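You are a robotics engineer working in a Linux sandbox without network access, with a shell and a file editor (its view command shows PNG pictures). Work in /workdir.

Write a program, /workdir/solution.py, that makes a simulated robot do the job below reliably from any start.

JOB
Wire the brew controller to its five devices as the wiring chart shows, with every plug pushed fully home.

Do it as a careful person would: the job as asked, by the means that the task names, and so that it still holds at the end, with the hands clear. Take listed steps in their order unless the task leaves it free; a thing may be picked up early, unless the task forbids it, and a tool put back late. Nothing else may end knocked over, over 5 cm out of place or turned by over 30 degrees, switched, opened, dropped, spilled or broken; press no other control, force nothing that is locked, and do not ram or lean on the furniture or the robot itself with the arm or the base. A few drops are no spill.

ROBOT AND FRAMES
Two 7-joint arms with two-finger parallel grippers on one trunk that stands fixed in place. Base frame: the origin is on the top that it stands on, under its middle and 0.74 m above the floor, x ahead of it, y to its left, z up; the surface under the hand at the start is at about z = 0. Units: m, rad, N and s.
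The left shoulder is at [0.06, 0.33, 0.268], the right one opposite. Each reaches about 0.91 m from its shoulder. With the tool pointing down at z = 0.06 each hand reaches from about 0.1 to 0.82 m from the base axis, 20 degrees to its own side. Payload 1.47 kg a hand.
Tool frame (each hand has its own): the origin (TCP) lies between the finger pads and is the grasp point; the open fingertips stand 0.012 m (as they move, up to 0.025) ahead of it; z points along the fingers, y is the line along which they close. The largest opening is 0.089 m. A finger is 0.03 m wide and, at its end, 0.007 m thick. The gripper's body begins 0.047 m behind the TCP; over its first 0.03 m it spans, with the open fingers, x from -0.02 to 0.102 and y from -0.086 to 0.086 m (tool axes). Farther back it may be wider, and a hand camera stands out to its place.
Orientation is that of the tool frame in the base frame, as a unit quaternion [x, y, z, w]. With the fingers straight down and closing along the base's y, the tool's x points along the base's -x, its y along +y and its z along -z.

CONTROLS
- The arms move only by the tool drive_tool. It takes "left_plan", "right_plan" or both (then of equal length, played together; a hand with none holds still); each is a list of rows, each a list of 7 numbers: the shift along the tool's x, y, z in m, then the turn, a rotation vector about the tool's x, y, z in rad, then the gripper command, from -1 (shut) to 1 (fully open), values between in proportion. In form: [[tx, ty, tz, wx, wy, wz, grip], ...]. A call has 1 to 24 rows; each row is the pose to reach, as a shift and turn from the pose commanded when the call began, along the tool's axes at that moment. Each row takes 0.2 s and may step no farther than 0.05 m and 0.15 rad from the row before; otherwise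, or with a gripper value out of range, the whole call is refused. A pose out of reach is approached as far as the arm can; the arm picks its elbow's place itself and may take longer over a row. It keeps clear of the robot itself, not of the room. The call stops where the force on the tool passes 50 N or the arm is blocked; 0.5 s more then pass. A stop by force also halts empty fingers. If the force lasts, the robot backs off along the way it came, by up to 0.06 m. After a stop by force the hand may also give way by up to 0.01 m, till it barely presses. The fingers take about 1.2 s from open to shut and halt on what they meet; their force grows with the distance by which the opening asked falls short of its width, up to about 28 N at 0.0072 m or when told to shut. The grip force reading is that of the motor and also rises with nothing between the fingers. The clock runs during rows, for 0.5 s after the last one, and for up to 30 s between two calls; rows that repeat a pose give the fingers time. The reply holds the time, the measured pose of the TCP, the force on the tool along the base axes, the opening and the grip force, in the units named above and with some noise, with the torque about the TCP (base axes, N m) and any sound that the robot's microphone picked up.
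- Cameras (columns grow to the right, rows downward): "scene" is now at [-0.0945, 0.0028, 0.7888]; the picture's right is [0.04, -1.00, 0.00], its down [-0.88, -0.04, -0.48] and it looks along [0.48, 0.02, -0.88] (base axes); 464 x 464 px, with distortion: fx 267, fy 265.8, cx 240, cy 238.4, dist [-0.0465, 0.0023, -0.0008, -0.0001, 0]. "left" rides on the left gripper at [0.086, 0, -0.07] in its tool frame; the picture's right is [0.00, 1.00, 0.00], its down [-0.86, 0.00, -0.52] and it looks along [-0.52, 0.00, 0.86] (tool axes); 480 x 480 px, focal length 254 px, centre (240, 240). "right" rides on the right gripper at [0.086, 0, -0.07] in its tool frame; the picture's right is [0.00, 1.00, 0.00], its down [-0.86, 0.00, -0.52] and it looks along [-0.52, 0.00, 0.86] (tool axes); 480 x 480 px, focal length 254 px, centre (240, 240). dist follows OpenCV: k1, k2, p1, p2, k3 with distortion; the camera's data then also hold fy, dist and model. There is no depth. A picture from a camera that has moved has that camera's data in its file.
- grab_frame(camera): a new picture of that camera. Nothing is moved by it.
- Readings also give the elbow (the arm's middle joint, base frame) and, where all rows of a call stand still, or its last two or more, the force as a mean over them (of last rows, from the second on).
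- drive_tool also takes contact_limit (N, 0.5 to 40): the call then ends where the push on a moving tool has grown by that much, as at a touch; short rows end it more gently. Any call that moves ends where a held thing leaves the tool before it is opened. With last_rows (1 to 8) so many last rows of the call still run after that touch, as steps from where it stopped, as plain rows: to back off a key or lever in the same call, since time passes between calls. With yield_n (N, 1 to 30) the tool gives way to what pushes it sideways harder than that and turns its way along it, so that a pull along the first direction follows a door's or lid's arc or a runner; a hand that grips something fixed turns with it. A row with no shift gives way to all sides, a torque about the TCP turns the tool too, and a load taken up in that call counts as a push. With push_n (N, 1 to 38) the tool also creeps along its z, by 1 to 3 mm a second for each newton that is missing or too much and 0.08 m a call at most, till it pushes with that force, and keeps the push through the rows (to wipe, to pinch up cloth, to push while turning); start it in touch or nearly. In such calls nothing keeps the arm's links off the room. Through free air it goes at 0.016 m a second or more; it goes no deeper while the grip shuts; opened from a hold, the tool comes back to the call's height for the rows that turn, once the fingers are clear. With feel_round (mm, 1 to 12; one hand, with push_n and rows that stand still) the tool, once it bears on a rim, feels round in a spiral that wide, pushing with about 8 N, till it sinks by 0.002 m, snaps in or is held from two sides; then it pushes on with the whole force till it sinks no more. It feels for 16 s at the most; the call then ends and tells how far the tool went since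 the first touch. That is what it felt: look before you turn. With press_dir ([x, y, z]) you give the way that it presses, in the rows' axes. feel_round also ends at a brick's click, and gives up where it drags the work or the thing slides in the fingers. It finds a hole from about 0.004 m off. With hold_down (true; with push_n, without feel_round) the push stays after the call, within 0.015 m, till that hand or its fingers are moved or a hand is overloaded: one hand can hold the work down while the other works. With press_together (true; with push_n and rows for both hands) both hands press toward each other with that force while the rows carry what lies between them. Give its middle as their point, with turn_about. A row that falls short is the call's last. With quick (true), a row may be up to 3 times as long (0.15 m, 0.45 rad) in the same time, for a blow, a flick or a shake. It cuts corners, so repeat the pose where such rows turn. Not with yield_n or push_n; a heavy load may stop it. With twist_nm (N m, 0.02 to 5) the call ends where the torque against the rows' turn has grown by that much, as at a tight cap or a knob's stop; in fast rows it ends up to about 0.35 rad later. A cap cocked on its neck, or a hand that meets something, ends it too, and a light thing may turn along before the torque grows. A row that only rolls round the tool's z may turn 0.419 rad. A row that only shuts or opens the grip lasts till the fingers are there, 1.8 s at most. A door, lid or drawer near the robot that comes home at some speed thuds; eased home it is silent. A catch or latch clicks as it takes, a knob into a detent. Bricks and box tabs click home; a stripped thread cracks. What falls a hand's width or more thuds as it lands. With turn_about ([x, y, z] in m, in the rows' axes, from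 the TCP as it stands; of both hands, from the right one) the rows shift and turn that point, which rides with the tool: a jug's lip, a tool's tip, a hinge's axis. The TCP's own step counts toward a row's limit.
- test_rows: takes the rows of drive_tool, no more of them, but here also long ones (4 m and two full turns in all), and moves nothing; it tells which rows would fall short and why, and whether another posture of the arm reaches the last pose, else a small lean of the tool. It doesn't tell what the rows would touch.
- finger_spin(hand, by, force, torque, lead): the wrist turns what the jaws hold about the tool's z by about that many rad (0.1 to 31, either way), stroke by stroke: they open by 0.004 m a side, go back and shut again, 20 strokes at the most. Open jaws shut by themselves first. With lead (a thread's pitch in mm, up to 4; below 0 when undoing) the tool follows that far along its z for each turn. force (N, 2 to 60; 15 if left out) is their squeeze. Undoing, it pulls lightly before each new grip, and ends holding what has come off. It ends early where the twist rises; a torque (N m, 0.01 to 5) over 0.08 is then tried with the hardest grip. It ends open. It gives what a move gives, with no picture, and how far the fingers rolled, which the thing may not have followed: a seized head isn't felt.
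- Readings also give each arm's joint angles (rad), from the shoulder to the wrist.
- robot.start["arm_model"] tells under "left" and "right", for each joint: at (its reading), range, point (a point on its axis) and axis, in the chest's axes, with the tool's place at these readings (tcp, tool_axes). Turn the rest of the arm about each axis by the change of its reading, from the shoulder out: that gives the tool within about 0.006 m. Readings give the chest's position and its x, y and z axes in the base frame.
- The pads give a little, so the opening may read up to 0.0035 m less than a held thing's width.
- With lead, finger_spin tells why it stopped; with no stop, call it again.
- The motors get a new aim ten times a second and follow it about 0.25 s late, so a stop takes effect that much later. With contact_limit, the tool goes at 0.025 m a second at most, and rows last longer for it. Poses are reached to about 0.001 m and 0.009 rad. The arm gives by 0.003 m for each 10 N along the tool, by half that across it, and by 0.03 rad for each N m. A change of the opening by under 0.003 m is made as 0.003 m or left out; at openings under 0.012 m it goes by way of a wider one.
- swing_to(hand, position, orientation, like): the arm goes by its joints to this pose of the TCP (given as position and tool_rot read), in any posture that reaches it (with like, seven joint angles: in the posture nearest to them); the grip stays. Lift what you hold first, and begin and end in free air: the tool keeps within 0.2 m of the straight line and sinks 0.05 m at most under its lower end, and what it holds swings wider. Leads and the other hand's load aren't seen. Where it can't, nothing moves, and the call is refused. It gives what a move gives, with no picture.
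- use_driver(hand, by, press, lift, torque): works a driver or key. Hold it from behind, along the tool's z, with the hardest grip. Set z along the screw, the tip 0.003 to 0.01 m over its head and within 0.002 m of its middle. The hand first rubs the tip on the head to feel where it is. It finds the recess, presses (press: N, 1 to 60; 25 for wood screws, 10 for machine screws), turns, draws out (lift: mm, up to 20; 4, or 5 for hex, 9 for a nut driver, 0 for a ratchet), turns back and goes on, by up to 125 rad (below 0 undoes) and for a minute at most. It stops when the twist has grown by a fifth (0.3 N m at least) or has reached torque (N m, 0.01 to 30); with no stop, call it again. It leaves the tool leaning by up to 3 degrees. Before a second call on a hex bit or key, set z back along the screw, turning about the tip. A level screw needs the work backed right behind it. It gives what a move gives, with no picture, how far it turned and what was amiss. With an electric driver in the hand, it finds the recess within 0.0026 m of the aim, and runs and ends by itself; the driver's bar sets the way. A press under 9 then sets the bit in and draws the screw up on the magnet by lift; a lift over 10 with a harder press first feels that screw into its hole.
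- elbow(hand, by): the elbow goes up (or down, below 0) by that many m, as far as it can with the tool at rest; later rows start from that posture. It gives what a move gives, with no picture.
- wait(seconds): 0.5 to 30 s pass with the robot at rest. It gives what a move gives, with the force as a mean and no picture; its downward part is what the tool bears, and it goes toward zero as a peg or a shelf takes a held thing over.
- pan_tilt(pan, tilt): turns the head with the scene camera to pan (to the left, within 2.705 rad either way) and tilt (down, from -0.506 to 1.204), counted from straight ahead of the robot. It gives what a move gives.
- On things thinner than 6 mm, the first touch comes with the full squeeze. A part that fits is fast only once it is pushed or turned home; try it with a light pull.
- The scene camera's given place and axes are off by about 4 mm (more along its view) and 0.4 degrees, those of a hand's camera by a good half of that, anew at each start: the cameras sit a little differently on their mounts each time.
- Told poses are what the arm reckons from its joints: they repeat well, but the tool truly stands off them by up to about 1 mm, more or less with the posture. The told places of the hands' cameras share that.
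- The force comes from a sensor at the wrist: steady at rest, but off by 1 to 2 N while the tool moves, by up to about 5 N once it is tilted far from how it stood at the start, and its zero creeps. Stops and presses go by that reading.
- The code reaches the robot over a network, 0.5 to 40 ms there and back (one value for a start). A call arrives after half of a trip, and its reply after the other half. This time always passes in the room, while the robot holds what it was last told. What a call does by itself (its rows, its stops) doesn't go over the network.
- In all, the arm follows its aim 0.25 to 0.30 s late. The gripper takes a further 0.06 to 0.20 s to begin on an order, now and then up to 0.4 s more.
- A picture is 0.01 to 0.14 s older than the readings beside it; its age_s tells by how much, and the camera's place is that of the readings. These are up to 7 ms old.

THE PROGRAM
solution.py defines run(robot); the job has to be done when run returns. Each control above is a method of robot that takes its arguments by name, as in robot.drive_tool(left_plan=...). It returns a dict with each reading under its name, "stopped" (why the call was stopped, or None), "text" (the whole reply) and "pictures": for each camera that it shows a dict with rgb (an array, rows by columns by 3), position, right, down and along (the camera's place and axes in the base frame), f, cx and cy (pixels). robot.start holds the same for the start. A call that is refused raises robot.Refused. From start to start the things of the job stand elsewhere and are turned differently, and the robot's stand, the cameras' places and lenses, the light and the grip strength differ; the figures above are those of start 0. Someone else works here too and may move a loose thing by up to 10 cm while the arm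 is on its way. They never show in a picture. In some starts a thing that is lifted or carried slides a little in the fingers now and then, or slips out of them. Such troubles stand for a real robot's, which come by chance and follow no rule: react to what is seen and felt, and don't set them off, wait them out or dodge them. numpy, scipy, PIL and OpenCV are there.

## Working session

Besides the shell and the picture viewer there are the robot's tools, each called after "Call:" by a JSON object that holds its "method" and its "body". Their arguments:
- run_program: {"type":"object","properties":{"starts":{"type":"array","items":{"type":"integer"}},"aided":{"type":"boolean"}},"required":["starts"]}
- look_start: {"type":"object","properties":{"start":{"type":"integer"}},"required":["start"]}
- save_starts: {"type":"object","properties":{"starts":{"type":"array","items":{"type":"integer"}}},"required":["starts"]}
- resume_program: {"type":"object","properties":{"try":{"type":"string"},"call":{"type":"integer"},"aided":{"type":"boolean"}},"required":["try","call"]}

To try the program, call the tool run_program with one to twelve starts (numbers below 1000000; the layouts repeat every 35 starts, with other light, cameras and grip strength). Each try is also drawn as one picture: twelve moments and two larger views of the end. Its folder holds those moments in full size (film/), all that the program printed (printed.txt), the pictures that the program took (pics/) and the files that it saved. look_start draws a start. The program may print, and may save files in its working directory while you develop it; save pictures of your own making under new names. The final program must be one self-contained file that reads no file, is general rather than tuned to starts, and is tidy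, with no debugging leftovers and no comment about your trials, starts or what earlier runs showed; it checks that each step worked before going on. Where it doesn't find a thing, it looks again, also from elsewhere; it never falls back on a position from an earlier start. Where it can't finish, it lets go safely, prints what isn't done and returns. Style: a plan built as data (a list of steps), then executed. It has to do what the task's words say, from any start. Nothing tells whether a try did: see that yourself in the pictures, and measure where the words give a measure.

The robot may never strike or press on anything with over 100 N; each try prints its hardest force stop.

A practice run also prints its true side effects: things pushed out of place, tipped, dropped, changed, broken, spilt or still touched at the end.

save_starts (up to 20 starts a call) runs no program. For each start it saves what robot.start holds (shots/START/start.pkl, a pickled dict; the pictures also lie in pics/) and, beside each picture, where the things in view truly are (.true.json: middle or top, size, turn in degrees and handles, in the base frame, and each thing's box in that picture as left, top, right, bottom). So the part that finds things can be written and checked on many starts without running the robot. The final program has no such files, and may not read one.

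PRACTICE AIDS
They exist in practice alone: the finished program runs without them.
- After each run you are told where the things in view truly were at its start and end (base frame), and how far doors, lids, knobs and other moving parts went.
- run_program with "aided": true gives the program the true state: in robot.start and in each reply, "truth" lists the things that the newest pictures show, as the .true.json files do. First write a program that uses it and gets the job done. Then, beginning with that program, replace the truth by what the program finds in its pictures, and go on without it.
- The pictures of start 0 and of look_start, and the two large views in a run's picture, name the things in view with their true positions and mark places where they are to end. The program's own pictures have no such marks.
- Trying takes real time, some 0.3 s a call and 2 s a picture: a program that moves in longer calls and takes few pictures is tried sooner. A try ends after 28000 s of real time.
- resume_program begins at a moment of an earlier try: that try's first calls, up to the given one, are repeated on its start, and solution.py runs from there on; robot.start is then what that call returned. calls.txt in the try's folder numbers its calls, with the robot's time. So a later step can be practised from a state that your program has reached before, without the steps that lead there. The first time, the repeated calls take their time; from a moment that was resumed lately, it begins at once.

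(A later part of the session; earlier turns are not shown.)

```bash
cd /workdir && cat parts/40_holds.py parts/50_chain.py
```

```text
# ---------------------------------------------------------------- where to take a lead, and where to lay it

@dataclass(eq=False)
class Hold:
    """A way to take a lead, in the board's frame; `back` is how far behind the plug it has the cord."""
    plug: Plug
    hand: Pose
    width: float
    play: float
    cost: float
    entry: tuple = (0.0, 0.0, 0.0)
    back: float = 0.0
    backwards: bool = False

    @property
    def opening(self):
        return self.width + self.play

    @property
    def firm(self):
        """Whether the plug can be pushed into its socket with this hold; a flat one would roll in a neck hold."""
        return not (self.back or self.backwards or (self.width == NECK_WIDTH and kind_of(self.plug.colour).flat))

    @property
    def entrance(self):
        return self.hand.shifted(self.hand.level.rot @ self.entry)

    @property
    def lookout(self):
        """The hand's pose above the hold from which its camera sees both the hold and the plug."""
        return self.hand.level.at_height(0.15 + 1.2 * self.back)

    def way_out(self, board, seated):
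        """The hand's poses that draw the plug out from under the devices and other cords, and lift it."""
        for pull in (0.025 + 0.03 * bool(self.back), 0.012, 0.0):
            pose = self.hand.shifted(self.hand.level.rot @ (pull if self.backwards else -pull, self.entry[1], 0.002))
            if hand_room(pose, self.width, seated) > 0.002 and fold_room(board.at(pose.p)) > 0:
                break
        return [pose, lifted(pose)]


def lifted(hand):
    """The pose to which a hand rises from the table: back from the board, and high enough to turn."""
    return Pose(np.array([min(hand.p[0], -0.06), hand.p[1], CARRY_Z]), hand.rot)


def hand_room(hand, opening, seated):
    """The room that a hand leaves to the fixtures and to the plugs in the sockets."""
    parts = [(-0.015, 0.015, opening / 2 + 0.007, -FINGERTIP), (-0.008, 0.008, opening / 2 + 0.014, -0.015),
             (-0.015, 0.015, opening / 2 + 0.007, 0.015)]
    points = np.concatenate([mesh(np.linspace(x0, x1, 7), np.linspace(-half, half, 11), z).reshape(-1, 3)
                             for x0, x1, half, z in parts + HAND_PARTS])
    x, y, z = hand.at(points).T
    plugs = [(-BODY - NECK - 0.01, 0.0, SOCKETS[socket][0] - 0.009, SOCKETS[socket][0] + 0.009, SOCKET_Z + PLUG_Z)
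             for socket in seated]
    room = min(np.max([x0 - x, x - x1, y0 - y, y - y1, z - top], 0).min() for x0, x1, y0, y1, top in FIXTURES + plugs)
    return min(room, z[points[:, 2] > 0].min() - 0.015)


def fold_room(points):
    """How much nearer to a shoulder a hand at these points of the base frame may come."""
    return np.linalg.norm(np.abs(points[..., :2]) - SHOULDER, axis=-1) - FOLDED


def footprint(hand, opening):
    """The spots that the fingers come down on or close over, weighted so that a cord across them sums to about 1."""
    spots = mesh(np.arange(-0.017, 0.0171, CELL), np.arange(-0.024, 0.0241, CELL), 0).reshape(-1, 3)
    weights = np.interp(np.abs(spots[:, 1]) - opening / 2, (0, 0.002, 0.007, 0.009), (1, 0.5, 0.4, 0))
    return hand.level.at(spots), weights / 160


class Clutter:
    """Where leads lie round a plug, as if seen straight from above: close to the table, and higher up."""
    REACH = 0.18

    def __init__(self, sights, plug):
        self.corner = plug.middle[:2] - self.REACH
        cells = mesh(*[c + np.arange(0, 2 * self.REACH, CELL) for c in self.corner], 0)[:, :, 0]
        layers = [cv2.dilate(np.max(list(sight.without(plug).values()), 0), disc(3)) for sight in sights]
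        layers = [np.where(sight.seen, layer, np.float32(2)) for sight, layer in zip(sights, layers)]
        heights = np.arange(0.002, 0.06, 0.002)
        filled = np.array([np.min([sight.read(layer, cells + z * UP, 2) for sight, layer in zip(sights, layers)], 0)
                           for z in heights])
        self.seen = filled[0] <= 1
        filled[filled > 1] = 0
        filled[:6] += 2 * cv2.morphologyEx(filled[2:6].min(0), cv2.MORPH_OPEN, disc(9))
        self.low, self.from_level = filled[:7].max(0), np.maximum.accumulate(filled[::-1])[::-1]

    def above(self, height):
        return self.from_level[np.clip(int(height / 0.002) - 1, 0, len(self.from_level) - 1)]

    def mess(self, hold):
        """How much is in the way of a hold, less what its entry pushes aside."""
        def amount(layer, hand):
            spots, weights = footprint(hand, hold.opening)
            return read(layer, self.corner, spots) @ weights

        if hold.entry[2]:
            return amount(self.above(0.017), hold.entrance) + amount(self.low, hold.hand)
        layer = self.above(hold.hand.p[2] - FINGERTIP - 0.004)
        return amount(layer, hold.entrance) + 0.1 * amount(layer, hold.hand)


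def holds_of(plug, course):
    """The holds on a plug's body and neck, those along its cord, and some of them with the hand turned round."""
    lean = np.clip(0.0, plug.pose.pitch, plug.pose.pitch + 0.35)
    holds = []
    for grip, cost in GRIPS.items():
        hand = placed(*plug.pose.at((grip, 0, 0)), plug.pose.yaw, lean)
        corner = FINGERTIP * np.cos(lean) + 0.015 * np.abs(np.sin(lean))
        height = corner + max(0.0026 - 0.004 * abs(lean), plug.middle[2] - 0.022)
        hand = hand @ placed(0, 0, (height - hand.p[2]) / np.cos(lean))
        width = kind_of(plug.colour).width if grip > -BODY - NECK else NECK_WIDTH
        holds += [Hold(plug, hand, width, play, cost + tight + detour, entry)
                  for play, tight in PLAYS.items() for entry, detour in ENTRIES.items()]
    course = np.vstack([plug.pose.at([(-BODY - NECK + x, 0, 0) for x in (0.004, 0)]), course])
    for index in range(5, len(course) - 7, 2):
        (x, y, z), way = course[index - 3:index + 4].mean(0), course[index - 3] - course[index + 3]
        hand = placed(x, y, FINGERTIP + max(0.0005, z - 0.011), np.arctan2(way[1], way[0]))
        holds.append(Hold(plug, hand, CORD_WIDTH, max(PLAYS), 0.03 * index + 20 * abs(way[2]), back=NECK + 0.004 * index))
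    half_turn = placed(0, 0, 0, np.pi)
    return holds + [replace(hold, hand=hold.hand @ half_turn, cost=hold.cost + 1, backwards=True)
                    for hold in holds if not any(hold.entry)]


def free_place(clutter, hold, wish, board, seated):
    """The hand's pose that lays a held plug on bare table, shifted about as wished and turned towards the board."""
    plug = hold.plug.pose.level
    room = ndimage.distance_transform_edt(clutter.seen & (clutter.above(0) < 0.4)).astype(np.float32) * CELL
    most = 0.5 if hold.back else 1.2
    turned = Pose(plug.p, heading(plug.yaw - np.clip(plug.yaw, -most, most) * np.any(wish)))
    hand = turned @ plug.inverse() @ (hold.hand.at_height(FINGERTIP + 0.0005) if hold.back else hold.hand)
    shifts = mesh(np.arange(-0.12, 0.121, 0.005), np.arange(-0.12, 0.121, 0.005), 0).reshape(-1, 3)
    fronts = plug.p + shifts
    clear = np.min([read(room, clutter.corner, turned.at((x, 0, 0)) + shifts) for x in (0.005, -0.015, -0.035)], 0)
    cost = 60 * np.maximum(0.02 - clear, 0) + 15 * np.linalg.norm(shifts - wish, axis=1)
    cost += 25 * np.maximum(fronts[:, 0] + 0.045, 0) + 30 * np.maximum(np.abs(fronts[:, 1] + 0.01) - 0.32, 0)
    cost += 60 * np.maximum(0.02 - fold_room(board.at(hand.p + shifts)), 0) + 30 * np.maximum(-0.2 - fronts[:, 0], 0)
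    cost += 40 * np.maximum(0.22 - board.at(hand.p + shifts)[:, 0], 0)
    for socket in set(seated) & set(WIRING[hold.plug.colour]):
        stretch = np.linalg.norm((hand.p + shifts)[:, :2] - (0, SOCKETS[socket][0]), axis=1)
        cost += 40 * np.maximum(stretch + hold.back + 0.13 - CORD_LENGTH, 0)
    places = (hand.shifted(shifts[index]) for index in np.argsort(cost))
    return next((place for place in places if hand_room(place, hold.opening, seated) > 0.008), hold.hand)


# ---------------------------------------------------------------- the plan

LOOSE, HALF_IN, HOME = "not in", "not fully home in", "home in"


@dataclass(eq=False)
class Step:
    """One plug of a lead that is to go into one socket."""
    colour: str
    socket: str
    state: str = LOOSE
    clicked: bool = False
    leeway: float = 0.0027  # a plug that seems to stand out by more is pushed again
    plug: Plug = None
    tries: int = 0
    shifts: int = 0
    urgency: int = 0
    failed_holds: list = field(default_factory=list)

    def shift_wanted(self):
        """Away from the board and a little towards the socket, which keeps the cord from twisting."""
        aside = np.clip(SOCKETS[self.socket][0] - self.plug.middle[1], -0.02, 0.02)
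        return np.array([-0.045, aside, 0]) * (1 + 0.4 * self.shifts)


def drape(first, second):
    """The likely course of a cord between two plugs."""
    t = np.linspace(0, 1, 40)[:, None]
    weights = np.hstack([(1 - t) ** 3, 3 * t * (1 - t) ** 2, 3 * t * t * (1 - t), t ** 3])
    for reach in np.arange(0.02, 0.3, 0.01):
        ends = [end.at([(0, 0, 0), (-BODY - NECK - reach, 0, 0)])[:, :2] for end in (first, second)]
        course = weights @ np.vstack([ends[0], ends[1][::-1]])
        if np.linalg.norm(np.diff(course, axis=0), axis=1).sum() > CORD_LENGTH + BODY:
            break
    return course


def covered(plug):
    """For each lead, how much of it lies over a plug."""
    spots, weights = footprint(plug.pose @ placed(max(GRIPS), 0, 0), 0.026)
    return {colour: plug.sight.read(layer, spots) @ weights for colour, layer in plug.sight.without(plug).items()}


def easiest_order(steps):
    """The steps in the order that leaves each plug least covered by cords when its turn comes."""
    leads = {colour: frozenset(step for step in steps if step.colour == colour) for colour in WIRING}
    lying = {step: covered(step.plug) for step in steps}

    @lru_cache(None)
    def course(colour, left):
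        loose = {step.socket: step.plug.pose for step in left}
        return drape(*[loose.get(socket) or placed(0, SOCKETS[socket][0], 0) for socket in WIRING[colour]])

    @lru_cache(None)
    def cover(step, colour, left):
        if left == leads[colour]:
            return min(1.3 * lying[step][colour], 1.0)
        cord, upset = course(colour, left), 0.0
        if colour == step.colour:
            twisted = cord[0, 1] < cord[-1, 1]
            upset = 5 * max(np.linalg.norm(cord[0] - cord[-1]) - 0.15, 0) + 0.3 * twisted
            cord = cord[15:] if step.socket == WIRING[colour][0] else cord[:-15]
        near = np.interp(np.linalg.norm(cord - step.plug.middle[:2], axis=1).min(), (0.02, 0.06), (1, 0))
        return upset + near * np.interp(step.plug.middle[0], (-0.12, -0.06), (0.9, 1.2))

    @lru_cache(None)
    def best(left):
        options = []
        for step in (step for step in steps if step in left):
            cost, order = best(left - {step})
            cost = 0.97 * cost + sum(cover(step, colour, left & leads[colour]) for colour in WIRING)
            cost += 0.12 * sum(len(left & lead) == 1 for lead in leads.values() if step not in lead)
            options.append((cost - 0.1 * len(left) * step.urgency, [step] + order))
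        return min(options, key=lambda option: option[0], default=(0.0, []))

    return best(frozenset(steps))[1]


# ---------------------------------------------------------------- postures

class Chain:
    """An arm's joints, to foresee which posture a move will lead to."""

    def __init__(self, start, side):
        model, chest = start["arm_model"][side], np.array(start["chest position"])
        self.zero = np.array(model["at"])
        self.points = np.array(model["point"]) + chest
        self.axes = np.array([unit(np.array(a)) for a in model["axis"]])
        self.tool = Pose(model["tcp"] + chest, Rotation.from_matrix(np.array(model["tool_axes"]).T).as_matrix() @ DOWN)
        self.low, self.high = (np.array(model["range"]) + (0.03, -0.03)).T
        self.sense = self.axes[0, 2]

    def forward(self, q):
        """The tool's pose, and a point and the direction of each joint's axis."""
        rot, shift, points, axes = np.eye(3), np.zeros(3), [], []
        for point, axis, angle in zip(self.points, self.axes, q - self.zero):
            points.append(rot @ point + shift)
            axes.append(rot @ axis)
            rot = rot @ turn(axis, angle)
            shift = points[-1] - rot @ point
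        return Pose(shift, rot) @ self.tool, np.array(points), np.array(axes)

    def linearise(self, q, goal):
        tool, points, axes = self.forward(q)
        error = np.r_[goal.p - tool.p, rotvec(goal.rot @ tool.rot.T)]
        return np.vstack([np.cross(axes, tool.p - points).T, axes.T]), error

    def solve(self, q, goal, limited=True):
        """The posture nearest to q that reaches the goal, or None."""
        for _ in range(40):
            jac, error = self.linearise(q, goal)
            if np.abs(error).max() < 3e-4:
                return q
            free = np.ones(7)
            for _ in range(2):
                step = free * (jac.T @ np.linalg.solve((jac * free) @ jac.T + 1e-5 * np.eye(6), error))
                stuck = ((q <= self.low) & (step < 0)) | ((q >= self.high) & (step > 0))
                if not (limited and stuck.any()):
                    break
                free[stuck] = 0
            q = q + step * min(1.0, 0.3 / (np.abs(step).max() + 1e-9))
            if limited:
                q = np.clip(q, self.low, self.high)
        return None

    def trace(self, q, poses):
        """The postures along straight moves through the poses, or None."""
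        trail, here = [q], self.forward(q)[0]
        for goal in poses:
            far, angle = here.distance(goal)
            for share in np.linspace(0, 1, 2 + int(max(far / 0.04, angle / 0.15)))[1:]:
                q = self.solve(q, here.towards(goal, share))
                if q is None or np.abs(q - trail[-1]).max() > 0.7:
                    return None
                trail.append(q)
            here = goal
        return trail

    def postures(self, goal):
        """Elbow-up postures that reach the goal: the wrist either way round, the elbow leaning more or less."""
        way = goal.p - self.points[0]
        towards = self.sense * np.arctan2(way[1], way[0])
        found = []
        for seed in ([towards, 0.1, 0, 2.3, 0, 0.7, np.pi], [towards, 0.5, 0, 1.7, np.pi, -0.9, 0]):
            middle = self.solve(np.array(seed), goal, limited=False)
            if middle is not None:
                found += [middle] + self.leanings(middle, goal, 1) + self.leanings(middle, goal, -1)
        found = [np.r_[wrap(q[:3]), q[3], wrap(q[4:])] for q in found]
        return [q for q in found if np.all((q > self.low) & (q < self.high))]

    def leanings(self, q, goal, sign):
        """Postures met while the elbow swings to one side and the tool stays."""
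        found, way = [], sign * np.eye(7)[0]
        first = last = self.forward(q)[1][3]
        for _ in range(30):
            null = np.linalg.svd(self.linearise(q, goal)[0])[2][-1]
            way = null * np.sign(null @ way)
            q = self.solve(q + 0.15 * way, goal, limited=False)
            if q is None:
                break
            elbow = self.forward(q)[1][3]
            if np.linalg.norm(elbow - first) > 0.18:
                break
            if np.linalg.norm(elbow - last) > 0.02:
                found.append(q)
                last = elbow
        return found

    def clearance(self, q, board):
        """Room between the arm's widest parts and the side wall."""
        tool, points, axes = self.forward(q)
        parts = [points[3] - 0.09 * self.sense * axes[3], points[5] - 0.07 * self.sense * axes[5],
                 points[6], *tool.at([(-0.07, 0, 0.08), (0, 0.04, 0.02), (0, -0.04, 0.02)])]
        return board.local(parts)[:, 1].min() - WALL_Y - 0.057

    def swings_clear(self, postures, board):
        """Whether swings through the postures keep off the wall and above all that is on the table."""
        least = min(0.012, self.clearance(postures[0], board) - 0.002)
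        for here, there in zip(postures, postures[1:]):
            for q in np.linspace(here, there, 3 + int(np.abs(there - here).max() / 0.15))[1:-1]:
                x, _, z = board.local(self.forward(q)[0].at(HAND_CORNERS)).T
                if self.clearance(q, board) < least or np.any(z < np.interp(x, *SKYLINE)):
                    return False
        return True

    def strain(self, trail, board):
        """What speaks against a run of postures; infinite where it can't be done."""
        if trail is None:
            return np.inf
        q = np.array(trail)
        room = min(self.clearance(posture, board) for posture in q)
        straightest, tightest = q[:, 3].min(), q[:, 3].max()
        if room < 0.015 or straightest < 0.75 or tightest > 3.115 or (len(q) > 1 and np.abs(q[:, 5]).min() < 0.15):
            return np.inf
        lean = max(0.0, 0.5 - self.forward(q[-1])[1][3, 2])
        across = max(self.sense * self.forward(posture)[0].p[1] for posture in (q[0], q[-1]))
        return (30 * max(0.0, 0.06 - room) + 1.5 * max(0.0, 1.4 - straightest) + 6 * max(0.0, tightest - 3.0)
                + 3 * lean + 4 * max(0.0, np.abs(q[:, [4, 6]]).max() - 2.85) + 0.3 * (q[0, 5] < 0)
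                + 15 * max(0.0, across - 0.1) + 0.3 * across
                + 0.05 * np.abs(q[:, 2]).max() + 0.1 * np.abs(np.diff(q[:, :3], axis=0)).sum())
```

```bash
cd /workdir && cat parts/10_geometry.py parts/30_table.py
```

```text
# ---------------------------------------------------------------- geometry

# A hand's pose has the axes ahead, left and up when its fingers point down; DOWN turns them into the tool's.
DOWN = np.diag([-1.0, 1.0, -1.0])
UP = np.array([0.0, 0.0, 1.0])


def unit(v):
    return v / np.linalg.norm(v)


def wrap(angle):
    return (angle + np.pi) % (2 * np.pi) - np.pi


def ramp(value, low, high):
    return np.clip((value - low) / (high - low), 0, 1)


def turn(axis, angle):
    x, y, z = axis
    k = np.array([[0, -z, y], [z, 0, -x], [-y, x, 0]])
    return np.eye(3) + np.sin(angle) * k + (1 - np.cos(angle)) * k @ k


def rotvec(rot):
    return Rotation.from_matrix(rot).as_rotvec()


def heading(yaw=0.0, pitch=0.0, roll=0.0):
    """Axes (ahead, left, up) of a thing turned by yaw, with its nose raised by pitch."""
    return turn(UP, yaw) @ turn((0, 1, 0), -pitch) @ turn((1, 0, 0), roll)


@dataclass
class Pose:
    p: np.ndarray
    rot: np.ndarray

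    def __matmul__(self, other):
        return Pose(self.at(other.p), self.rot @ other.rot)

    def at(self, points):
        return self.p + np.asarray(points, float) @ self.rot.T

    def local(self, points):
        return (np.asarray(points, float) - self.p) @ self.rot

    def inverse(self):
        return Pose(-self.p @ self.rot, self.rot.T)

    def shifted(self, by):
        return Pose(self.p + by, self.rot)

    def at_height(self, z):
        return Pose(np.array([self.p[0], self.p[1], z]), self.rot)

    def towards(self, other, share):
        swing = Rotation.from_rotvec(share * rotvec(self.rot.T @ other.rot)).as_matrix()
        return Pose(self.p + share * (other.p - self.p), self.rot @ swing)

    def distance(self, other):
        return np.linalg.norm(other.p - self.p), np.linalg.norm(rotvec(self.rot.T @ other.rot))

    @property
    def yaw(self):
        return np.arctan2(-self.rot[0, 1], self.rot[1, 1])

    @property
    def pitch(self):
        return np.arcsin(self.rot[2, 0])

    @property
    def level(self):
        return Pose(self.p, heading(self.yaw))


def placed(x, y, z, yaw=0.0, pitch=0.0, roll=0.0):
    return Pose(np.array([x, y, z], float), heading(yaw, pitch, roll))


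class View:
    """One picture with the place of its camera; `mount` corrects the told place."""

    def __init__(self, picture, side=None, hand=None, mount=None):
        self.rgb = np.ascontiguousarray(picture["rgb"], np.float32)
        axes = np.array([picture[k] for k in ("right", "down", "along")], float).T
        self.told = Pose(np.array(picture["position"], float), Rotation.from_matrix(axes).as_matrix())
        self.focal = np.array([picture["f"], picture.get("fy", picture["f"])])
        self.centre = np.array([picture["cx"], picture["cy"]]) - 0.5
        self.dist = picture.get("dist")
        self.side, self.hand = side, hand
        self.remount(np.zeros(6) if mount is None else mount)

    def remount(self, mount):
        self.eye = self.told @ Pose(mount[:3], Rotation.from_rotvec(mount[3:6]).as_matrix())

    def project(self, points):
        local = self.eye.local(points)
        xy = local[..., :2] / np.maximum(local[..., 2:], 1e-3)
        if self.dist is not None:
            k1, k2, p1, p2, k3 = self.dist
            x, y = np.clip(xy[..., 0], -2, 2), np.clip(xy[..., 1], -2, 2)
            r2 = x * x + y * y
            gain = 1 + r2 * (k1 + r2 * (k2 + r2 * k3))
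            xy = np.stack([x * gain + 2 * p1 * x * y + p2 * (r2 + 2 * x * x),
                           y * gain + p1 * (r2 + 2 * y * y) + 2 * p2 * x * y], -1)
        return self.centre + self.focal * xy

    def shows(self, pixels, rim=2):
        size = np.array(self.rgb.shape[1::-1])
        return np.all((pixels >= rim) & (pixels <= size - 1 - rim), -1)

    def sample(self, pixels, image=None, method=cv2.INTER_LINEAR):
        """Values of the picture (or of a map of its size) at a 2-d array of pixels."""
        image = self.rgb if image is None else image
        return cv2.remap(image, pixels.astype(np.float32), None, method, borderMode=cv2.BORDER_REPLICATE)


def mesh(*axes):
    """All combinations of the given values, with the combination along the last axis."""
    return np.stack(np.meshgrid(*[np.atleast_1d(a) for a in axes], indexing="ij"), -1).astype(float)


def tones(rgb):
    """Log brightness, red against green and yellow against blue: shade changes only the first."""
    r, g, b = np.moveaxis(np.log(np.asarray(rgb, np.float32) + 8), -1, 0)
    return np.stack([(r + g + b) / 3, r - g, (r + g) / 2 - b], -1)


# ---------------------------------------------------------------- seeing the leads

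CELL = 0.001


def read(layer, corner, points, beyond=0.0):
    """Values of a map at points; the map's cell (0, 0) lies at the corner."""
    cells = ((points[..., :2] - corner) / CELL)[..., ::-1].astype(np.float32)
    values = cv2.remap(layer, cells.reshape(-1, *cells.shape[-2:]), None, cv2.INTER_LINEAR, borderValue=beyond)
    return values.reshape(points.shape[:-1])


def disc(size):
    return cv2.getStructuringElement(cv2.MORPH_ELLIPSE, (size, size))


def against_table(picture, seen, near):
    """A picture's tones less those of the bare table close by, as brightness, hue and fullness of colour."""
    contrast = picture - np.median(picture[seen & near], 0)
    light, redness, warmth = np.moveaxis(contrast, -1, 0)
    contrast = np.dstack([light, redness - 0.5 * warmth, warmth + 0.3 * light])
    bare = seen & np.all(np.abs(contrast[..., 1:]) < (0.09, 0.22), -1) & (warmth > -0.26)
    weight = cv2.erode(bare.astype(np.uint8), np.ones((3, 3))).astype(np.float32)[..., None]
    blurred = cv2.GaussianBlur(np.dstack([contrast * weight, weight]), (0, 0), 9)
    return (contrast - blurred[..., :3] / (blurred[..., 3:] + 0.01)) * seen[..., None]


def sort_colours(contrast):
    """For each lead colour, the share of each cell that shows it."""
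    def share(strength, least):
        return ramp(strength / np.maximum(cv2.dilate(strength, np.ones((7, 7))), least), 0.3, 0.85)

    light, hue, full = np.moveaxis(cv2.GaussianBlur(contrast, (0, 0), 0.7), -1, 0)
    blue = cv2.dilate(ramp(-full - 0.25 * np.abs(light), 0.56, 0.68), np.ones((5, 5)))
    dark = -full + np.clip(0.4 * (-light - 0.25), 0, np.maximum(-1.5 * full, 0))
    return {"red": share(hue, 0.42),
            "yellow": share(np.minimum(-2 * hue, full), 0.36),
            "blue": share(-full, 0.9) * blue,
            "black": share(dark, 0.46) * ramp(-light, -0.02, 0.1) * (1 - blue),
            "white": share(np.minimum(light, 0.4 * light - 1.3 * full), 0.36) * (1 - blue)}


class Sight:
    """A hand's picture laid on a level plane of the board's frame, as maps of where each lead's colour shows."""

    def __init__(self, view, board, z=PLUG_Z):
        self.view, self.z, self.eye = view, z, board.local(view.eye.p)
        reach = self.eye[2] - z
        self.corner = np.maximum(self.eye[:2] - reach, (-0.36, -0.5))
        end = np.minimum(self.eye[:2] + reach, (0.08, 0.48))
        cells = mesh(*[np.arange(a, b, CELL) for a, b in zip(self.corner, end)], z)[:, :, 0]
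        pixels, x, y = view.project(board.at(cells)), cells[..., 0], cells[..., 1]
        plate = (x > -0.001) & (y > PLATE[2]) & (y < PLATE[3])
        self.seen = view.shows(pixels) & (pixels[..., 1] < FINGER_ROW) & ~plate
        near = np.linalg.norm(self.slant(cells), axis=-1) < 0.8
        self.shares = sort_colours(against_table(tones(view.sample(pixels)), self.seen, near))
        self.whole = {colour: self.mended(colour) for colour in self.shares}

    def mended(self, colour):
        """A colour's map with the gaps filled where other cords run across it."""
        others = sum(layer for other, layer in self.shares.items() if other != colour)
        bridged = cv2.morphologyEx(self.shares[colour], cv2.MORPH_CLOSE, disc(11))
        return np.maximum(self.shares[colour], np.minimum(bridged, cv2.dilate(others, disc(5))))

    def slant(self, points):
        """How far points seem shifted in the map for each metre that they lie above its plane."""
        return (points[..., :2] - self.eye[:2]) / (self.eye[2] - points[..., 2:])

    def on_plane(self, points):
        return points[..., :2] + (points[..., 2:] - self.z) * self.slant(points)

    def read(self, layer, points, beyond=0.0):
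        return read(layer, self.corner, self.on_plane(points), beyond)

    def sees(self, point):
        around = point + mesh((-0.012, 0.0), (-0.012, 0.012), 0).reshape(-1, 3)
        return self.read(self.seen.astype(np.float32), around).min() > 0.5

    def trace_cord(self, colour, plug):
        """Points of the map 4 mm apart along a plug's cord, for as far as it can be followed."""
        front, here = self.on_plane(plug.at([(0, 0, 0), (-BODY - NECK, 0, 0)]))
        way = np.arctan2(*(here - front)[::-1])
        layer, course, hidden = cv2.GaussianBlur(self.shares[colour], (0, 0), 1.2), [], 0
        while len(course) < 38 and hidden < 6:
            bends = np.linspace(-0.45, 0.45, 19)
            rays = np.stack([np.cos(way + bends), np.sin(way + bends)], -1)
            seen = read(layer, self.corner, here + rays[:, None] * np.array([0.004, 0.008, 0.012, 0.016])[:, None])
            best = (seen @ (0.4, 0.3, 0.2, 0.1) - 0.2 * np.abs(bends)).argmax()
            here, way = here + 0.004 * rays[best], way + bends[best]
            hidden = 0 if seen[best, 0] > 0.35 else hidden + 1
            course.append(here)
        return np.array(course[:len(course) - hidden]).reshape(-1, 2)

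    def without(self, plug):
        """The colours' maps less a plug and the first stretch of its cord."""
        def blank(points, size):
            for row, column in np.round((points - self.corner) / CELL).astype(int):
                cv2.circle(keep, (int(column), int(row)), size, 0, -1)

        kind, keep = kind_of(plug.colour), np.ones(self.seen.shape, np.float32)
        body = mesh(np.arange(-BODY, 0.001, 0.003), np.linspace(-0.5, 0.5, 5) * kind.width, (-PLUG_Z, 0, PLUG_Z))
        blank(self.on_plane(plug.pose.at(body.reshape(-1, 3))), 3)
        blank(self.on_plane(plug.pose.at(mesh(np.arange(-BODY - NECK, kind.tip, 0.002), 0, 0)[:, 0, 0])), 7)
        blank(self.trace_cord(plug.colour, plug.pose), 5)
        alike = {"white": "black", "black": "white"}.get(plug.colour)
        return {colour: layer * keep if colour in (plug.colour, alike) else layer
                for colour, layer in self.shares.items()}


# ---------------------------------------------------------------- finding the plugs
# A fit is the (x, y, z, yaw, pitch) of the middle of a plug's body.

@dataclass(eq=False)
class Plug:
    """A plug as seen, with the sight that shows it best and its cord's course in that sight."""
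    colour: str
    fit: np.ndarray
    score: float
    sight: Sight

    def __post_init__(self):
        self.middle = self.fit[:3]
        self.pose = placed(*self.fit) @ placed(BODY / 2, 0, 0)
        self.cord = self.sight.trace_cord(self.colour, self.pose)

    def ray(self):
        """The places where the plug's middle would be if it lay higher than it seems."""
        return self.middle + np.outer(np.arange(0, 0.036, 0.003), np.r_[-self.sight.slant(self.middle), 1])

    def apart(self, other):
        return np.linalg.norm(self.ray()[:, :2] - other.ray()[:, :2], axis=1).min()


def outline(kind, lean, step=0.001):
    """Points round the middle of a plug, weighted up inside it and down outside; `lean` is its top's offset."""
    points = mesh(np.arange(-0.024, 0.022, step), np.arange(-0.016, 0.0161, step), 0).reshape(-1, 3)
    x, y = points[:, 0], np.abs(points[:, 1])
    outside = np.maximum(x, y - 0.0035)
    for share in (-0.5, 0.25, 1.0):
        beyond = np.abs(points[:, :2] - share * lean) - (BODY / 2, kind.width / 2)
        outside = np.minimum(outside, beyond.max(-1))
    used = (outside < 0.004) & ~((x > 0) & (outside > 0) & (y < kind.tip_width / 2 + 0.001))
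    weights = (-np.tanh(outside / 0.001) * np.where(y < 0.003, 0.3, 1.0))[used]
    return points[used], weights / weights.clip(0).sum()


def best_fit(sights, colour, fits, like=None):
    """The fit whose outline covers the colour best, and how well; the outline is that of the fit `like`."""
    fits, scores = fits.reshape(-1, 5).copy(), 0.0
    fits[:, 2] = np.maximum(fits[:, 2], PLUG_Z + 0.011 * np.abs(fits[:, 4]))
    axes = Rotation.from_euler("ZY", fits[:, 3:] * (1, -1)).as_matrix().transpose(0, 2, 1)
    for sight in sights:
        eye = UP if like is None else placed(*like).local(sight.eye)
        lean = -PLUG_Z * eye[:2] / max(eye[2], 0.6 * np.linalg.norm(eye))
        points, weights = outline(kind_of(colour), lean, 0.002 if len(fits) > 300 else 0.001)
        scores = scores + sight.read(sight.whole[colour], fits[:, None, :3] + points @ axes) @ weights
    return fits[scores.argmax()], scores.max() / len(sights)


def settle(sights, colour, fit, flat=True):
    """Improves a fit in ever smaller steps."""
    for step in (0.002, 0.0015, 0.001, 0.0007, 0.0004, 0.0002):
        near = step * np.array([0, -1, 1])
        lift = 0 if flat else near
        fit, score = best_fit(sights, colour, fit + mesh(near, near, lift, 50 * near, 80 * lift), fit)
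    return fit, score


def plugs_in(sight, colour, seated):
    """What looks like a loose plug of a colour in one sight; the cord tells which way round each lies."""
    blobs = cv2.GaussianBlur(sight.whole[colour], (0, 0), 4)
    peaks = np.argwhere((blobs > 0.42) & (blobs == ndimage.maximum_filter(blobs, 15)))
    taken = np.array([(x, SOCKETS[socket][0], SOCKET_Z) for socket in seated for x in (-0.02, -0.008)])
    taken = sight.on_plane(taken.reshape(-1, 3))
    near, found = 0.003 * np.arange(-2, 3), []
    for peak in sorted(peaks, key=lambda peak: -blobs[tuple(peak)])[:12]:
        fits = (*(sight.corner + CELL * peak), 0, 0, 0) + mesh(near, near, PLUG_Z, np.arange(24) * np.pi / 12, 0)
        rough, score = best_fit([sight], colour, fits)
        if score > 0.3 and rough[1] < BELLS_Y and np.all(np.linalg.norm(rough[:2] - taken, axis=1) > 0.0125):
            ways = [Plug(colour, *settle([sight], colour, rough + (0, 0, 0, flip, 0)), sight) for flip in (0, np.pi)]
            found.append(max(ways, key=lambda plug: plug.score + 0.02 * min(len(plug.cord), 10)))
    return [plug for plug in found if plug.score > 0.4 and len(plug.cord) >= 2]


def loose_plugs(sights, colour, seated):
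    """The loose plugs of a colour that the sights show, the likeliest first."""
    def merit(plug):
        return plug.score - 0.15 * np.linalg.norm(plug.sight.slant(plug.middle)) + 0.02 * min(len(plug.cord), 8)

    kept = []
    for plug in sorted((plug for sight in sights for plug in plugs_in(sight, colour, seated)), key=merit)[::-1]:
        if all(plug.apart(other) > 0.011 for other in kept):
            kept.append(plug)
    return kept


def measure(sights, plug):
    """A plug's pose from several sights: flat on the table, unless they agree far better on another."""
    sights = [sight for sight in sights if sight.sees(plug.middle)] or [plug.sight]
    flat = np.r_[plug.sight.on_plane(plug.middle), PLUG_Z, plug.fit[3], 0]
    fit, score = settle(sights, plug.colour, flat)
    if len(sights) > 1:
        spots = np.pad(Plug(plug.colour, flat, 0, plug.sight).ray(), ((0, 0), (0, 2)))
        turns = mesh(0, 0, 0, flat[3] + np.arange(-0.3, 0.31, 0.1), np.arange(-0.9, 0.91, 0.15)).reshape(-1, 1, 5)
        raised = settle(sights, plug.colour, best_fit(sights, plug.colour, spots + turns, flat)[0], flat=False)
        if raised[1] > score + 0.05:
            fit, score = raised
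    return Plug(plug.colour, fit, score, max(sights, key=lambda sight: best_fit([sight], plug.colour, fit, fit)[1]))


def cord_course(sights, plug):
    """Points 4 mm apart along a plug's cord, each at the height at which the other sights show the cord too."""
    heights, options = np.arange(0.0025, 0.07, 0.002), [(0.0, np.zeros((0, 3)))]
    climb = 0.04 * ((heights[:, None] - heights) / 0.002) ** 2
    layers = [cv2.GaussianBlur(sight.shares[plug.colour], (0, 0), 1.2) for sight in sights]
    for sight in sights:
        trace = sight.trace_cord(plug.colour, plug.pose)
        if not len(trace):
            continue
        flat = np.c_[trace, np.full(len(trace), sight.z)][:, None]
        points = flat + (sight.eye - flat) * ((heights - sight.z) / (sight.eye[2] - sight.z))[:, None]
        merits = sum(other.read(layer, points) for other, layer in zip(sights, layers)) - 2 * heights
        total, earlier = -50 * np.abs(heights - plug.pose.at((-BODY - NECK, 0, 0))[2]), []
        for merit in merits:
            earlier.append((total - climb).argmax(1))
            total = (total - climb).max(1) + merit
        levels = [total.argmax()]
        for choice in earlier[:0:-1]:
            levels.insert(0, choice[levels[0]])
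        options.append((total.max() - len(trace), points[np.arange(len(trace)), levels]))
    return max(options, key=lambda option: option[0])[1]


def plug_at(sights, colour, socket):
    """The plug that sits in a socket, home or not, or None; the sights are laid at the sockets' height."""
    middle = np.array([-BODY / 2, SOCKETS[socket][0], SOCKET_Z])
    sight = min(sights, key=lambda sight: np.linalg.norm(sight.slant(middle)))
    points, weights = outline(kind_of(colour), PLUG_Z * sight.slant(middle))
    rear = points[:, 0] < 0
    spots = middle + mesh(np.arange(-0.016, 0.004, 0.0005), np.arange(-0.002, 0.0021, 0.0005), 0).reshape(-1, 3)
    scores = sight.read(sight.whole[colour], spots[:, None] + points[rear]) @ weights[rear]
    plug = Plug(colour, np.r_[spots[scores.argmax()], 0, 0], scores.max() / weights[rear].clip(0).sum(), sight)
    return plug if plug.score > 0.3 and -plug.pose.p[0] < kind_of(colour).tip else None
```

```bash
cd /workdir && cat devparts/recorder.py brief.py calls.py pics.py mkresume.sh t45.py edit.py; ls runs | tail -30
```

```text
import pickle, time, traceback
class Recorder:
    """dev only"""
    def __init__(s, robot):
        s._r=robot; s.start=robot.start; s.Refused=robot.Refused; s.log=[]; s.n=0; s.truth=robot.start.get('truth'); s.tag=''
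        s.last=robot.start
    def __getattr__(s,name):
        f=getattr(s._r,name)
        def call(**kw):
            try: r=f(**kw)
            except s._r.Refused as e:
                s.log.append((s.n,name,kw,{'refused':str(e)},s.tag)); raise
            s.n+=1; s.last=r
            if r.get('truth'): s.truth=r['truth']
            s.log.append((s.n,name,kw,r,s.tag))
            return r
        return call
    def save(s):
        import cv2, numpy as np
        out=[]
        for n,name,kw,r,tag in [(0,'start',{},s.start,'')]+s.log:
            r=dict(r)
            if r.get('pictures'):
                r['pictures']={c:dict(p,rgb=cv2.imencode('.png',np.asarray(p['rgb'],np.uint8))[1]) for c,p in r['pictures'].items()}
            out.append((n,name,kw,r,tag))
        pickle.dump(out,open('log.pkl','wb'))
def recorded(fn):
    def run(robot):
        R=Recorder(robot)
        try: fn(R)
        except Exception: print(traceback.format_exc())
        finally: R.save()
    return run
def dev_error(bench,plug):
    T=[t for t in (bench.robot.truth or []) if t['name']==plug.colour+' plug']
    if not T: return
    k=kind_of(plug.colour)
    t=min(T,key=lambda t:np.linalg.norm(bench.board.local(t['centre'])-plug.middle)); cen=plug.pose.at((k.tip-t['size'][2]/2,0,0))
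    say('  seen',plug.colour,round(float(plug.score),2),'tilt',t['tilt'],'err',np.round((cen-bench.board.local(t['centre']))@plug.pose.rot*1000,1),round(float(np.degrees(wrap(plug.pose.yaw-np.radians(t['yaw']+90))))))
def dev_state(arm,mouth,tip,zero,w):
    say('  ',w,np.round(mouth.local(arm.pose.at(tip.p))*1000,1),np.round(np.degrees(rotvec(arm.pose.rot@tip.rot@mouth.rot.T)),1),np.round(arm.force-zero[0],1),arm.heard[-1:] or '')
def say(*a):
    open('dev.txt','a').write(' '.join(str(np.round(x,4).tolist() if isinstance(x,np.ndarray) else round(float(x),4) if isinstance(x,(float,np.floating)) else x) for x in a).replace('np.float64','').replace('np.float32','')+'\n')
def print(*a):
    import builtins
    say('PRINT',*a); builtins.print(*a)

def dev_choice(bench,m,least):
    h=m.hold; g=h.plug.pose.local(h.hand.p)[0]
    say('  choose',bench.robot.n,m.arm.side,'cost %.2f mess %.2f'%(least,m.clutter.mess(h)),'cord %.3f z %.3f'%(h.back,h.hand.p[2]-FINGERTIP) if h.back else 'grip %.3f'%g,'tight'*(h.play<0.01),h.entry if any(h.entry) else '','BACKW'*h.backwards,'pitch %.2f'%h.plug.pose.pitch if h.plug.pose.pitch else '','to',m.place and np.round(m.place.p[:2],3).tolist())
import sys,re,glob
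for path in sorted(glob.glob('/workdir/runs/%03d_*'%int(sys.argv[1])),key=lambda p:int(p.split('start')[1])):
    if len(sys.argv)>2 and path.split('start')[1] not in sys.argv[2:]: continue
    print('#####',path.split('/')[-1]); cur=None; rows=[]
    for l in open(path+'/dev.txt'):
        l=l.rstrip()
        if l.startswith('=='): cur={'head':l[3:].replace('controller ','c').replace(' unseen []',''),'n':0,'odd':[]}; rows.append(cur)
        elif l.startswith('SEATED'): pass
        elif l.startswith('seat') or 'All ten' in l: pass
        elif cur is None or l.startswith('seat') or not l.startswith(('  ','PRINT')): rows.append({'head':l[:400],'odd':['.']})
        elif l.startswith('  choose'):
            cur['n']+=1; cur['choose']=l.split(None,2)[2]
        elif l.startswith('  seen'):
            e=eval(l[l.index('['):l.index(']')+1]); a=int(l.split()[-1])
            if max(map(abs,e))>2.9 or abs(a)>5: cur['odd'].append(l.strip())
        elif l.startswith('  gap'):
            g=float(l.split()[1]); cur['gap']=g
            if g>0.008 and abs(g-(0.017 if 'white' in cur['head'] else 0.013))>0.0006 or g<0.002: cur['odd'].append('gap %g'%g)
        elif l.startswith('   pushed'):
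            p,r,f=[eval(x) for x in re.findall(r'\[[-0-9., ]+\]',l)]; tip=15 if ('blue' in cur['head'] or 'yellow' in cur['head']) else 11
            if abs(p[0]-tip)>2.5 or abs(p[2])>2.2 or abs(r[1])>3 or f[0]<-27 or 'snap' not in l: cur['odd']+= [cur.get('touch',''),cur.get('felt',''),l.strip()]
        elif l.startswith('   touch'): cur['touch']=l.strip().split('] ')[0]+']'
        elif l.startswith('   felt'): cur['felt']=l.strip().split('] ')[0]+']'
        elif l.startswith('PRINT'): cur['odd'].append(l[6:].split(': ',1)[-1][:200] if 'Not done' not in l else l[6:])
        else: cur['odd'].append(l.strip()[:200])
    ok=0
    for r in rows:
        c=r.get('choose','')
        if r['odd'] or not re.search(r'mess 0.0. grip -0.020 +to None',c) or r['n']!=2 or 'unseen' in r['head']: print(r['head'],'|',c.replace(' False','').replace("'",''),'| n%d'%r['n'] if r.get('n',2)!=2 else '',' '.join(r['odd']))
        else: ok+=1
    print('plain',ok)
from dev import *
L=loadlog(sys.argv[1]); b=board0(L); s='left'
for n,name,kw,r,tag in L:
    if int(sys.argv[2])<=n<=int(sys.argv[3]) and 'left_position' in r:
        s=kw.get('hand') or ('left' if 'left_plan' in kw else 'right')
        P=Pose(np.array(r[s+'_position']),Rotation.from_quat(r[s+'_tool_rot']).as_matrix()@DOWN)
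        print(n,tag,name[:5],s[0],np.round(b.local(P.p),3),'yaw %.2f'%P.yaw,np.round(r[s+'_ft_force'],1),r[s+'_finger_gap'],(r['stopped'] or '')[:110],[l for l in r['text'].splitlines() if 'heard' in l] or '')
from dev import *
# pics.py run tagprefix lo hi [cols scale crop]
L=loadlog(sys.argv[1]); V=[v for t in sys.argv[2].split(',') for v in views_of(L,t) if int(sys.argv[3])<=v.n<=int(sys.argv[4])]; V.sort(key=lambda v:v.n)
cols=int(sys.argv[5]) if len(sys.argv)>5 else 4; sc=float(sys.argv[6]) if len(sys.argv)>6 else 1
crop=eval(sys.argv[7]) if len(sys.argv)>7 else None
mont([up(v) for v in V],'tmp/a.png',cols,sc,crop,[f'{v.n} {v.tag}' for v in V])
#!/bin/bash
# mkresume.sh TRY : dev build that can be resumed in that try
cat > devparts/_resume.py <<F

_run0 = run
_Step0 = Step
def run(robot):
    first = pickle.load(open('/workdir/runs/$1/log.pkl', 'rb'))[0][3]
    for p in first['pictures'].values(): p['rgb'] = cv2.imdecode(p['rgb'], 1)
    robot.start = {**first, **robot.start, 'pictures': first['pictures']}
    seated = []
    for l in open('/workdir/runs/$1/dev.txt'):
        if l.startswith('SEATED') and int(l.split()[1]) <= $2: seated = eval(l.split(None, 2)[2])
    global Step
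    Step = lambda c, s: _Step0(c, s, HOME if s in seated else LOOSE)
    global HOLE_VIEWS
    _fs = Bench.find_sockets
    def fs(self):
        L = pickle.load(open('/workdir/runs/$1/log.pkl', 'rb'))
        V = []
        for n, name, kw, r, tag in L:
            if name == 'grab_frame' and tag == 'holes':
                p = r['pictures'][kw['camera']]; p['rgb'] = cv2.imdecode(p['rgb'], 1); V.append(View(p, kw['camera']))
        self.board, mounts, _ = fit_board(V, find_board([View(p) for p in first['pictures'].values()])[0])
        for s, a in self.arms.items(): a.mount = mounts[s]; a.opening = a.gap
    Bench.find_sockets = fs
    _run0(robot)
F
./build.sh devparts/_resume.py $3
from maps import *
# cord course on logged side/close pictures: t45.py run lo hi ...
ims=[];lab=[]
path=sys.argv[1]; L,V,b=setup(path)
for n in map(int,sys.argv[2:]):
    k=next(i for i,v in enumerate(V) if v.n>n and v.tag.startswith('side')); colour=V[k].tag.split()[1]
    vs=[v for v in V[k:k+3] if v.tag.startswith(('side','close'))]
    line=next(l for l in open(path+'/dev.txt') if l.startswith('== %d '%n)); at=np.array(eval(line[line.index('['):line.index(']')+1]))
    seated=seated_at(path,n)
    for m in (2,3):
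        S=[Sight(v,b) for v in vs[:m]]
        plug=min(loose_plugs(S[:2],colour,[s for s in WIRING[colour] if s in seated]),key=lambda p:np.linalg.norm(p.pose.p[:2]-at)); plug=measure(S,plug)
        t=time.time(); C=cord_course(S,plug); print(n,m,colour,plug.fit,len(C),round(time.time()-t,2),np.round(C[:,2]*1000).astype(int).tolist())
        cl=Clutter(S,plug)
        H=[(h.cost+5*cl.mess(h),h) for h in holds_of(plug,C) if h.back and not h.backwards and hand_room(h.hand,h.opening,seated)>0.002]
        print('   ',[(round(h.back,3),round(float(c),1)) for c,h in H])
    for v in vs:
        im=cv2.resize(bgr(v.rgb),None,fx=2,fy=2)
        for p in v.project(b.at(C)): cv2.circle(im,tuple(np.round(p*2+0.5).astype(int).tolist()),1,(255,0,255),-1)
        ims.append(im[::-1,::-1][300:,120:840].copy()); lab.append(v.n)
mont(ims,'tmp/a.png',3,0.7,None,lab)
def sub(f,*pairs):
    s=open(f).read()
    for a,b in pairs:
        assert s.count(a)==1,(f,a,s.count(a))
        s=s.replace(a,b)
    open(f,'w').write(s)
def between(f,a,b,new):
    s=open(f).read(); i=s.index(a); j=s.index(b,i) if b else len(s)
    open(f,'w').write(s[:i]+new+s[j:])
015_start2
015_start4
015_start8
016_start4
016_start8
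017_start0
017_start1
017_start2
017_start3
018_start0
019_start5
019_start6
020_start0
020_start10
020_start5
020_start6
020_start7
020_start9
021_start0
022_start0
023_start0
023_start11
023_start12
023_start13
023_start14
023_start15
023_start16
023_start17
023_start18
023_start19
```

```bash
cd /workdir && python brief.py 23 0 12 13 17 | cut -c1-330; python calls.py runs/023_start0 495 520 | cut -c1-220
```

```text
##### 023_start0
board 0.727 [0.4643, -0.0005, -0.0001] -0.0011 15 |   .
210 blue cpH [-0.0251, 0.0275] 0.8  | left cost 0.91 mess 0.00 grip -0.043     to None  
404 black BATTERY [-0.0049, 0.1417] 0.68  | left cost 3.04 mess 0.10 cord 0.062 z 0.001     to [-0.137, 0.138]  
436 black BATTERY [-0.0391, 0.149] 0.1  | left cost 0.66 mess 0.00 grip -0.030    pitch -0.33 to None  
487 yellow cTEMP [-0.144, -0.2095] -0.17  | right cost 2.66 mess 0.18 grip -0.020  (0.03, 0.0, 0.0)   to None | n3 snag [-0.1771, -0.2019, 0.102] [6.9, 0.3, -2.1] Traceback (most recent call last): File "solution.py", line 1415, in fetch arm.creep(self.board @ pose) ~~~~~~~~~^^^^^^^^^^^^^^^^^^^ File "solution.py", line 1003, in 
<run_path>.Setback: stopped in row 2 (right hand): the force on the tool changed by as much as was asked; the commanded pose now lies on the row's line, as far along as the tool got |   .
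 |   .
During handling of the above exception, another exception occurred: |   .
 |   .
Traceback (most recent call last): |   .
TypeError: slice indices must be integers or None or have an __index__ method |   .
 |   .
plain 6
##### 023_start12
board 0.7422 [0.4646, 0.0, 0.0] 0.0005 15 |   .
358 white cFAN [-0.108, -0.1086] -0.55  | right cost 1.53 mess 0.06 grip -0.020  (0.015, 0.0, 0.0)   to None  touch [7.6, 0.1, 0.1]  pushed [15.1, 0.5, 2.1] [0.0, -4.6, 0.2] [-20.5, -0.6, 2.9] ['heard: snap'] snag [-0.0167, -0.0735, 0.0751] [-3.4, 0.8, 0.4] Traceback (most recent call last): File "solution.py", line 1504, in run
TypeError: slice indices must be integers or None or have an __index__ method |   .
 |   .
plain 6
##### 023_start13
board 0.6864 [0.4644, -0.0001, 0.0] 0.0002 15 |   .
347 yellow cTEMP [-0.153, -0.146] -0.46  | right cost 2.47 mess 0.01 cord 0.030 z 0.001     to [-0.244, -0.077]  stopped in row 3 (right hand): the force on the tool changed by as much as was asked; the commanded pose now lies on the row's line, as far along as the tool got.
480 yellow TEMP [-0.1543, -0.1666] -0.25  | right cost 2.64 mess 0.17 grip -0.020 tight (0.015, 0.0, 0.0)   to None | n3 snag [-0.1717, -0.1629, 0.1281] [6.1, -1.7, -2.3] Traceback (most recent call last): File "solution.py", line 1415, in fetch arm.creep(self.board @ pose) ~~~~~~~~~^^^^^^^^^^^^^^^^^^^ File "solution.py", line 1
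<run_path>.Setback: stopped in row 1 (right hand): the force on the tool changed by as much as was asked; the commanded pose now lies on the row's line, as far along as the tool got |   .
 |   .
During handling of the above exception, another exception occurred: |   .
 |   .
Traceback (most recent call last): |   .
TypeError: slice indices must be integers or None or have an __index__ method |   .
 |   .
plain 8
##### 023_start17
board 0.7599 [0.4637, -0.0506, 0.0] -0.0003 15 |   .
38 white cFAN [-0.0503, -0.108] -0.42  | right cost 0.07 mess 0.00 grip -0.023    pitch -0.20 to None  touch [1.1, -0.1, -0.9] felt [2.5, 0.2, -0.9] pushed [6.8, 0.6, -3.8] [-0.1, 4.7, 0.0] [-38.3, 0.1, -0.5] the plug doesn't go home.
211 yellow cTEMP [-0.0364, -0.275] -0.56  | right cost 3.02 mess 0.15 cord 0.030 z 0.001     to [-0.133, -0.256]  the fingers can't get down round the lead.
247 yellow cTEMP [-0.0362, -0.2753] -0.64  | right cost 3.47 mess 0.00 cord 0.094 z 0.001     to [-0.161, -0.243]  
288 yellow cTEMP [-0.0681, -0.1907] 0.06  | right cost 0.90 mess 0.05 grip -0.024    pitch -0.23 to None  the fingers can't get down round the lead.
325 blue pH [-0.0373, -0.0549] 0.08  | right cost 0.70 mess 0.00 grip -0.026     to None  
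487 red cHEAT [-0.1785, 0.1821] 0.01  | left cost 1.02 mess 0.00 grip -0.042     to None  touch [2.5, 0.1, -0.7] felt [7.8, -2.4, -1.5] pushed [11.9, -1.4, -2.8] [0.0, 2.5, -0.2] [-27.0, 5.4, 3.9] ['heard: snap']
588 white cFAN [-0.0191, -0.158] 0.92  | right cost 11.91 mess 1.73 cord 0.062 z 0.001     to [-0.142, -0.166] | n1 no hand can get at the plug.
615 white cFAN [-0.0186, -0.1582] 0.92  |  | n0 no hand can get at the plug.
644 white cFAN [-0.0184, -0.1579] 0.92  | right cost 11.46 mess 1.64 cord 0.062 z 0.001     to [-0.142, -0.166] | n1 no hand can get at the plug.
672 white cFAN [-0.0185, -0.1583] 0.91  |  | n0 no hand can get at the plug.
701 white cFAN [-0.0189, -0.1582] 0.92  | right cost 12.06 mess 1.75 cord 0.062 z 0.001     to [-0.142, -0.166] | n1 no hand can get at the plug.
729 white cFAN [-0.0184, -0.1582] 0.92  |  | n0 no hand can get at the plug.
758 white cFAN [-0.0188, -0.1583] 0.92  | right cost 11.43 mess 1.62 cord 0.062 z 0.001     to [-0.142, -0.166] | n1 no hand can get at the plug.
786 white cFAN [-0.0186, -0.1582] 0.92  | right cost 11.39 mess 1.61 cord 0.062 z 0.001     to [-0.142, -0.166] | n1 no hand can get at the plug.
816 yellow cTEMP [-0.0952, -0.2449] -2.75  |  | n0 the plug is not where it was seen.
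844 white cFAN [-0.0186, -0.1581] 0.92  | right cost 11.36 mess 1.61 cord 0.062 z 0.001     to [-0.142, -0.166] | n1 no hand can get at the plug.
872 white cFAN [-0.0185, -0.1583] 0.91  | right cost 11.03 mess 1.60 cord 0.062 z 0.001     to [-0.142, -0.166]  the fingers can't get down round the lead.
909 yellow cTEMP [-0.0856, -0.24] -2.77  | right cost 5.80 mess 0.95 grip -0.020 tight (0.0, -0.034, 0.013)  pitch 0.04 to None  seen yellow 0.37 tilt 85 err [53.5, -10.6, 4.0] -163 the fingers don't hold the lead as they should.
954 yellow cTEMP [-0.0214, -0.2106] 0.27  | right cost 4.71 mess 0.20 cord 0.062 z 0.005     to [-0.167, -0.181] | n3 snag [-0.1624, -0.1813, 0.1355] [3.9, -1.9, -2.1] Traceback (most recent call last): File "solution.py", line 1504, in run try: fn(R) ~~^^^ File "solution.py", line 1469, in run bench.work() ~~~~~~~~~~^^ File "so
TypeError: slice indices must be integers or None or have an __index__ method |   .
 |   .
plain 5
495 side yellow swing r [-0.111 -0.278  0.19 ] yaw 1.25 [0.1 0.  0.1] 0.0259  
496 side yellow swing r [-0.102 -0.237  0.19 ] yaw 2.54 [0.3 0.1 0.1] 0.0259  
497 side yellow swing r [-0.098 -0.193  0.189] yaw -2.52 [0.3 0.  0.2] 0.0259  
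498 side yellow swing r [-0.1   -0.146  0.189] yaw -1.24 [0.2 0.2 0.2] 0.0259  
499 side yellow swing r [-0.108 -0.098  0.19 ] yaw -0.00 [0.1 0.1 0. ] 0.0259  
500 side yellow drive r [-0.108 -0.099  0.19 ] yaw -0.00 [0.3 0.  0. ] 0.0259  
502 side yellow swing r [-0.219 -0.197  0.215] yaw -0.20 [0.  0.  0.1] 0.0259  
503 side yellow drive r [-0.218 -0.197  0.215] yaw -0.19 [0.3 0.1 0.3] 0.0161  
504 side yellow drive r [-0.218 -0.197  0.215] yaw -0.19 [0.1 0.2 0.2] 0.0161  
506 close yellow swing r [-0.164 -0.207  0.18 ] yaw -0.20 [0.  0.3 0.1] 0.0161  
507 close yellow drive r [-0.164 -0.206  0.15 ] yaw -0.20 [0.  0.1 0.2] 0.0241  
508 close yellow drive r [-0.164 -0.206  0.15 ] yaw -0.20 [0.1 0.1 0. ] 0.0241  
510 take drive r [-0.135 -0.212  0.11 ] yaw -0.20 [0.4 0.  0.2] 0.0241  
511 take drive r [-0.135 -0.212  0.11 ] yaw -0.20 [0.  0.1 0.3] 0.0241  
512 take drive r [-0.134 -0.212  0.028] yaw -0.20 [0.  0.  0.2] 0.0241  
513 take drive r [-0.164 -0.207  0.028] yaw -0.20 [0.2 0.1 0.4] 0.0241  
514 take drive r [-0.164 -0.207  0.028] yaw -0.20 [0.3 0.  0.2] 0.0133  
515 take drive r [-0.179 -0.202  0.03 ] yaw -0.21 [ 2.8 -0.5  0.4] 0.0133 stopped in row 2 (right hand): the force on the tool changed by as much as was asked; the commanded pose now l 
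516 letgo drive r [-0.179 -0.202  0.03 ] yaw -0.21 [2.7 0.8 0.7] 0.0217  
517 letgo drive r [-0.178 -0.202  0.087] yaw -0.21 [ 3.9  0.3 -0.6] 0.0217 stopped in row 5 (right hand): the force on the tool changed by as much as was asked; the commanded pose now l 
518 letgo drive r [-0.177 -0.202  0.102] yaw -0.21 [ 6.9  0.3 -2.1] 0.0217 stopped in row 3 (right hand): the force on the tool changed by as much as was asked; the commanded pose now l 
519 letgo drive r [-0.177 -0.202  0.101] yaw -0.21 [ 8.2  0.2 -2.3] 0.0217  
520 letgo drive r [-0.171 -0.2    0.102] yaw -0.21 [11.5  4.9 -4.5] 0.0693  
```

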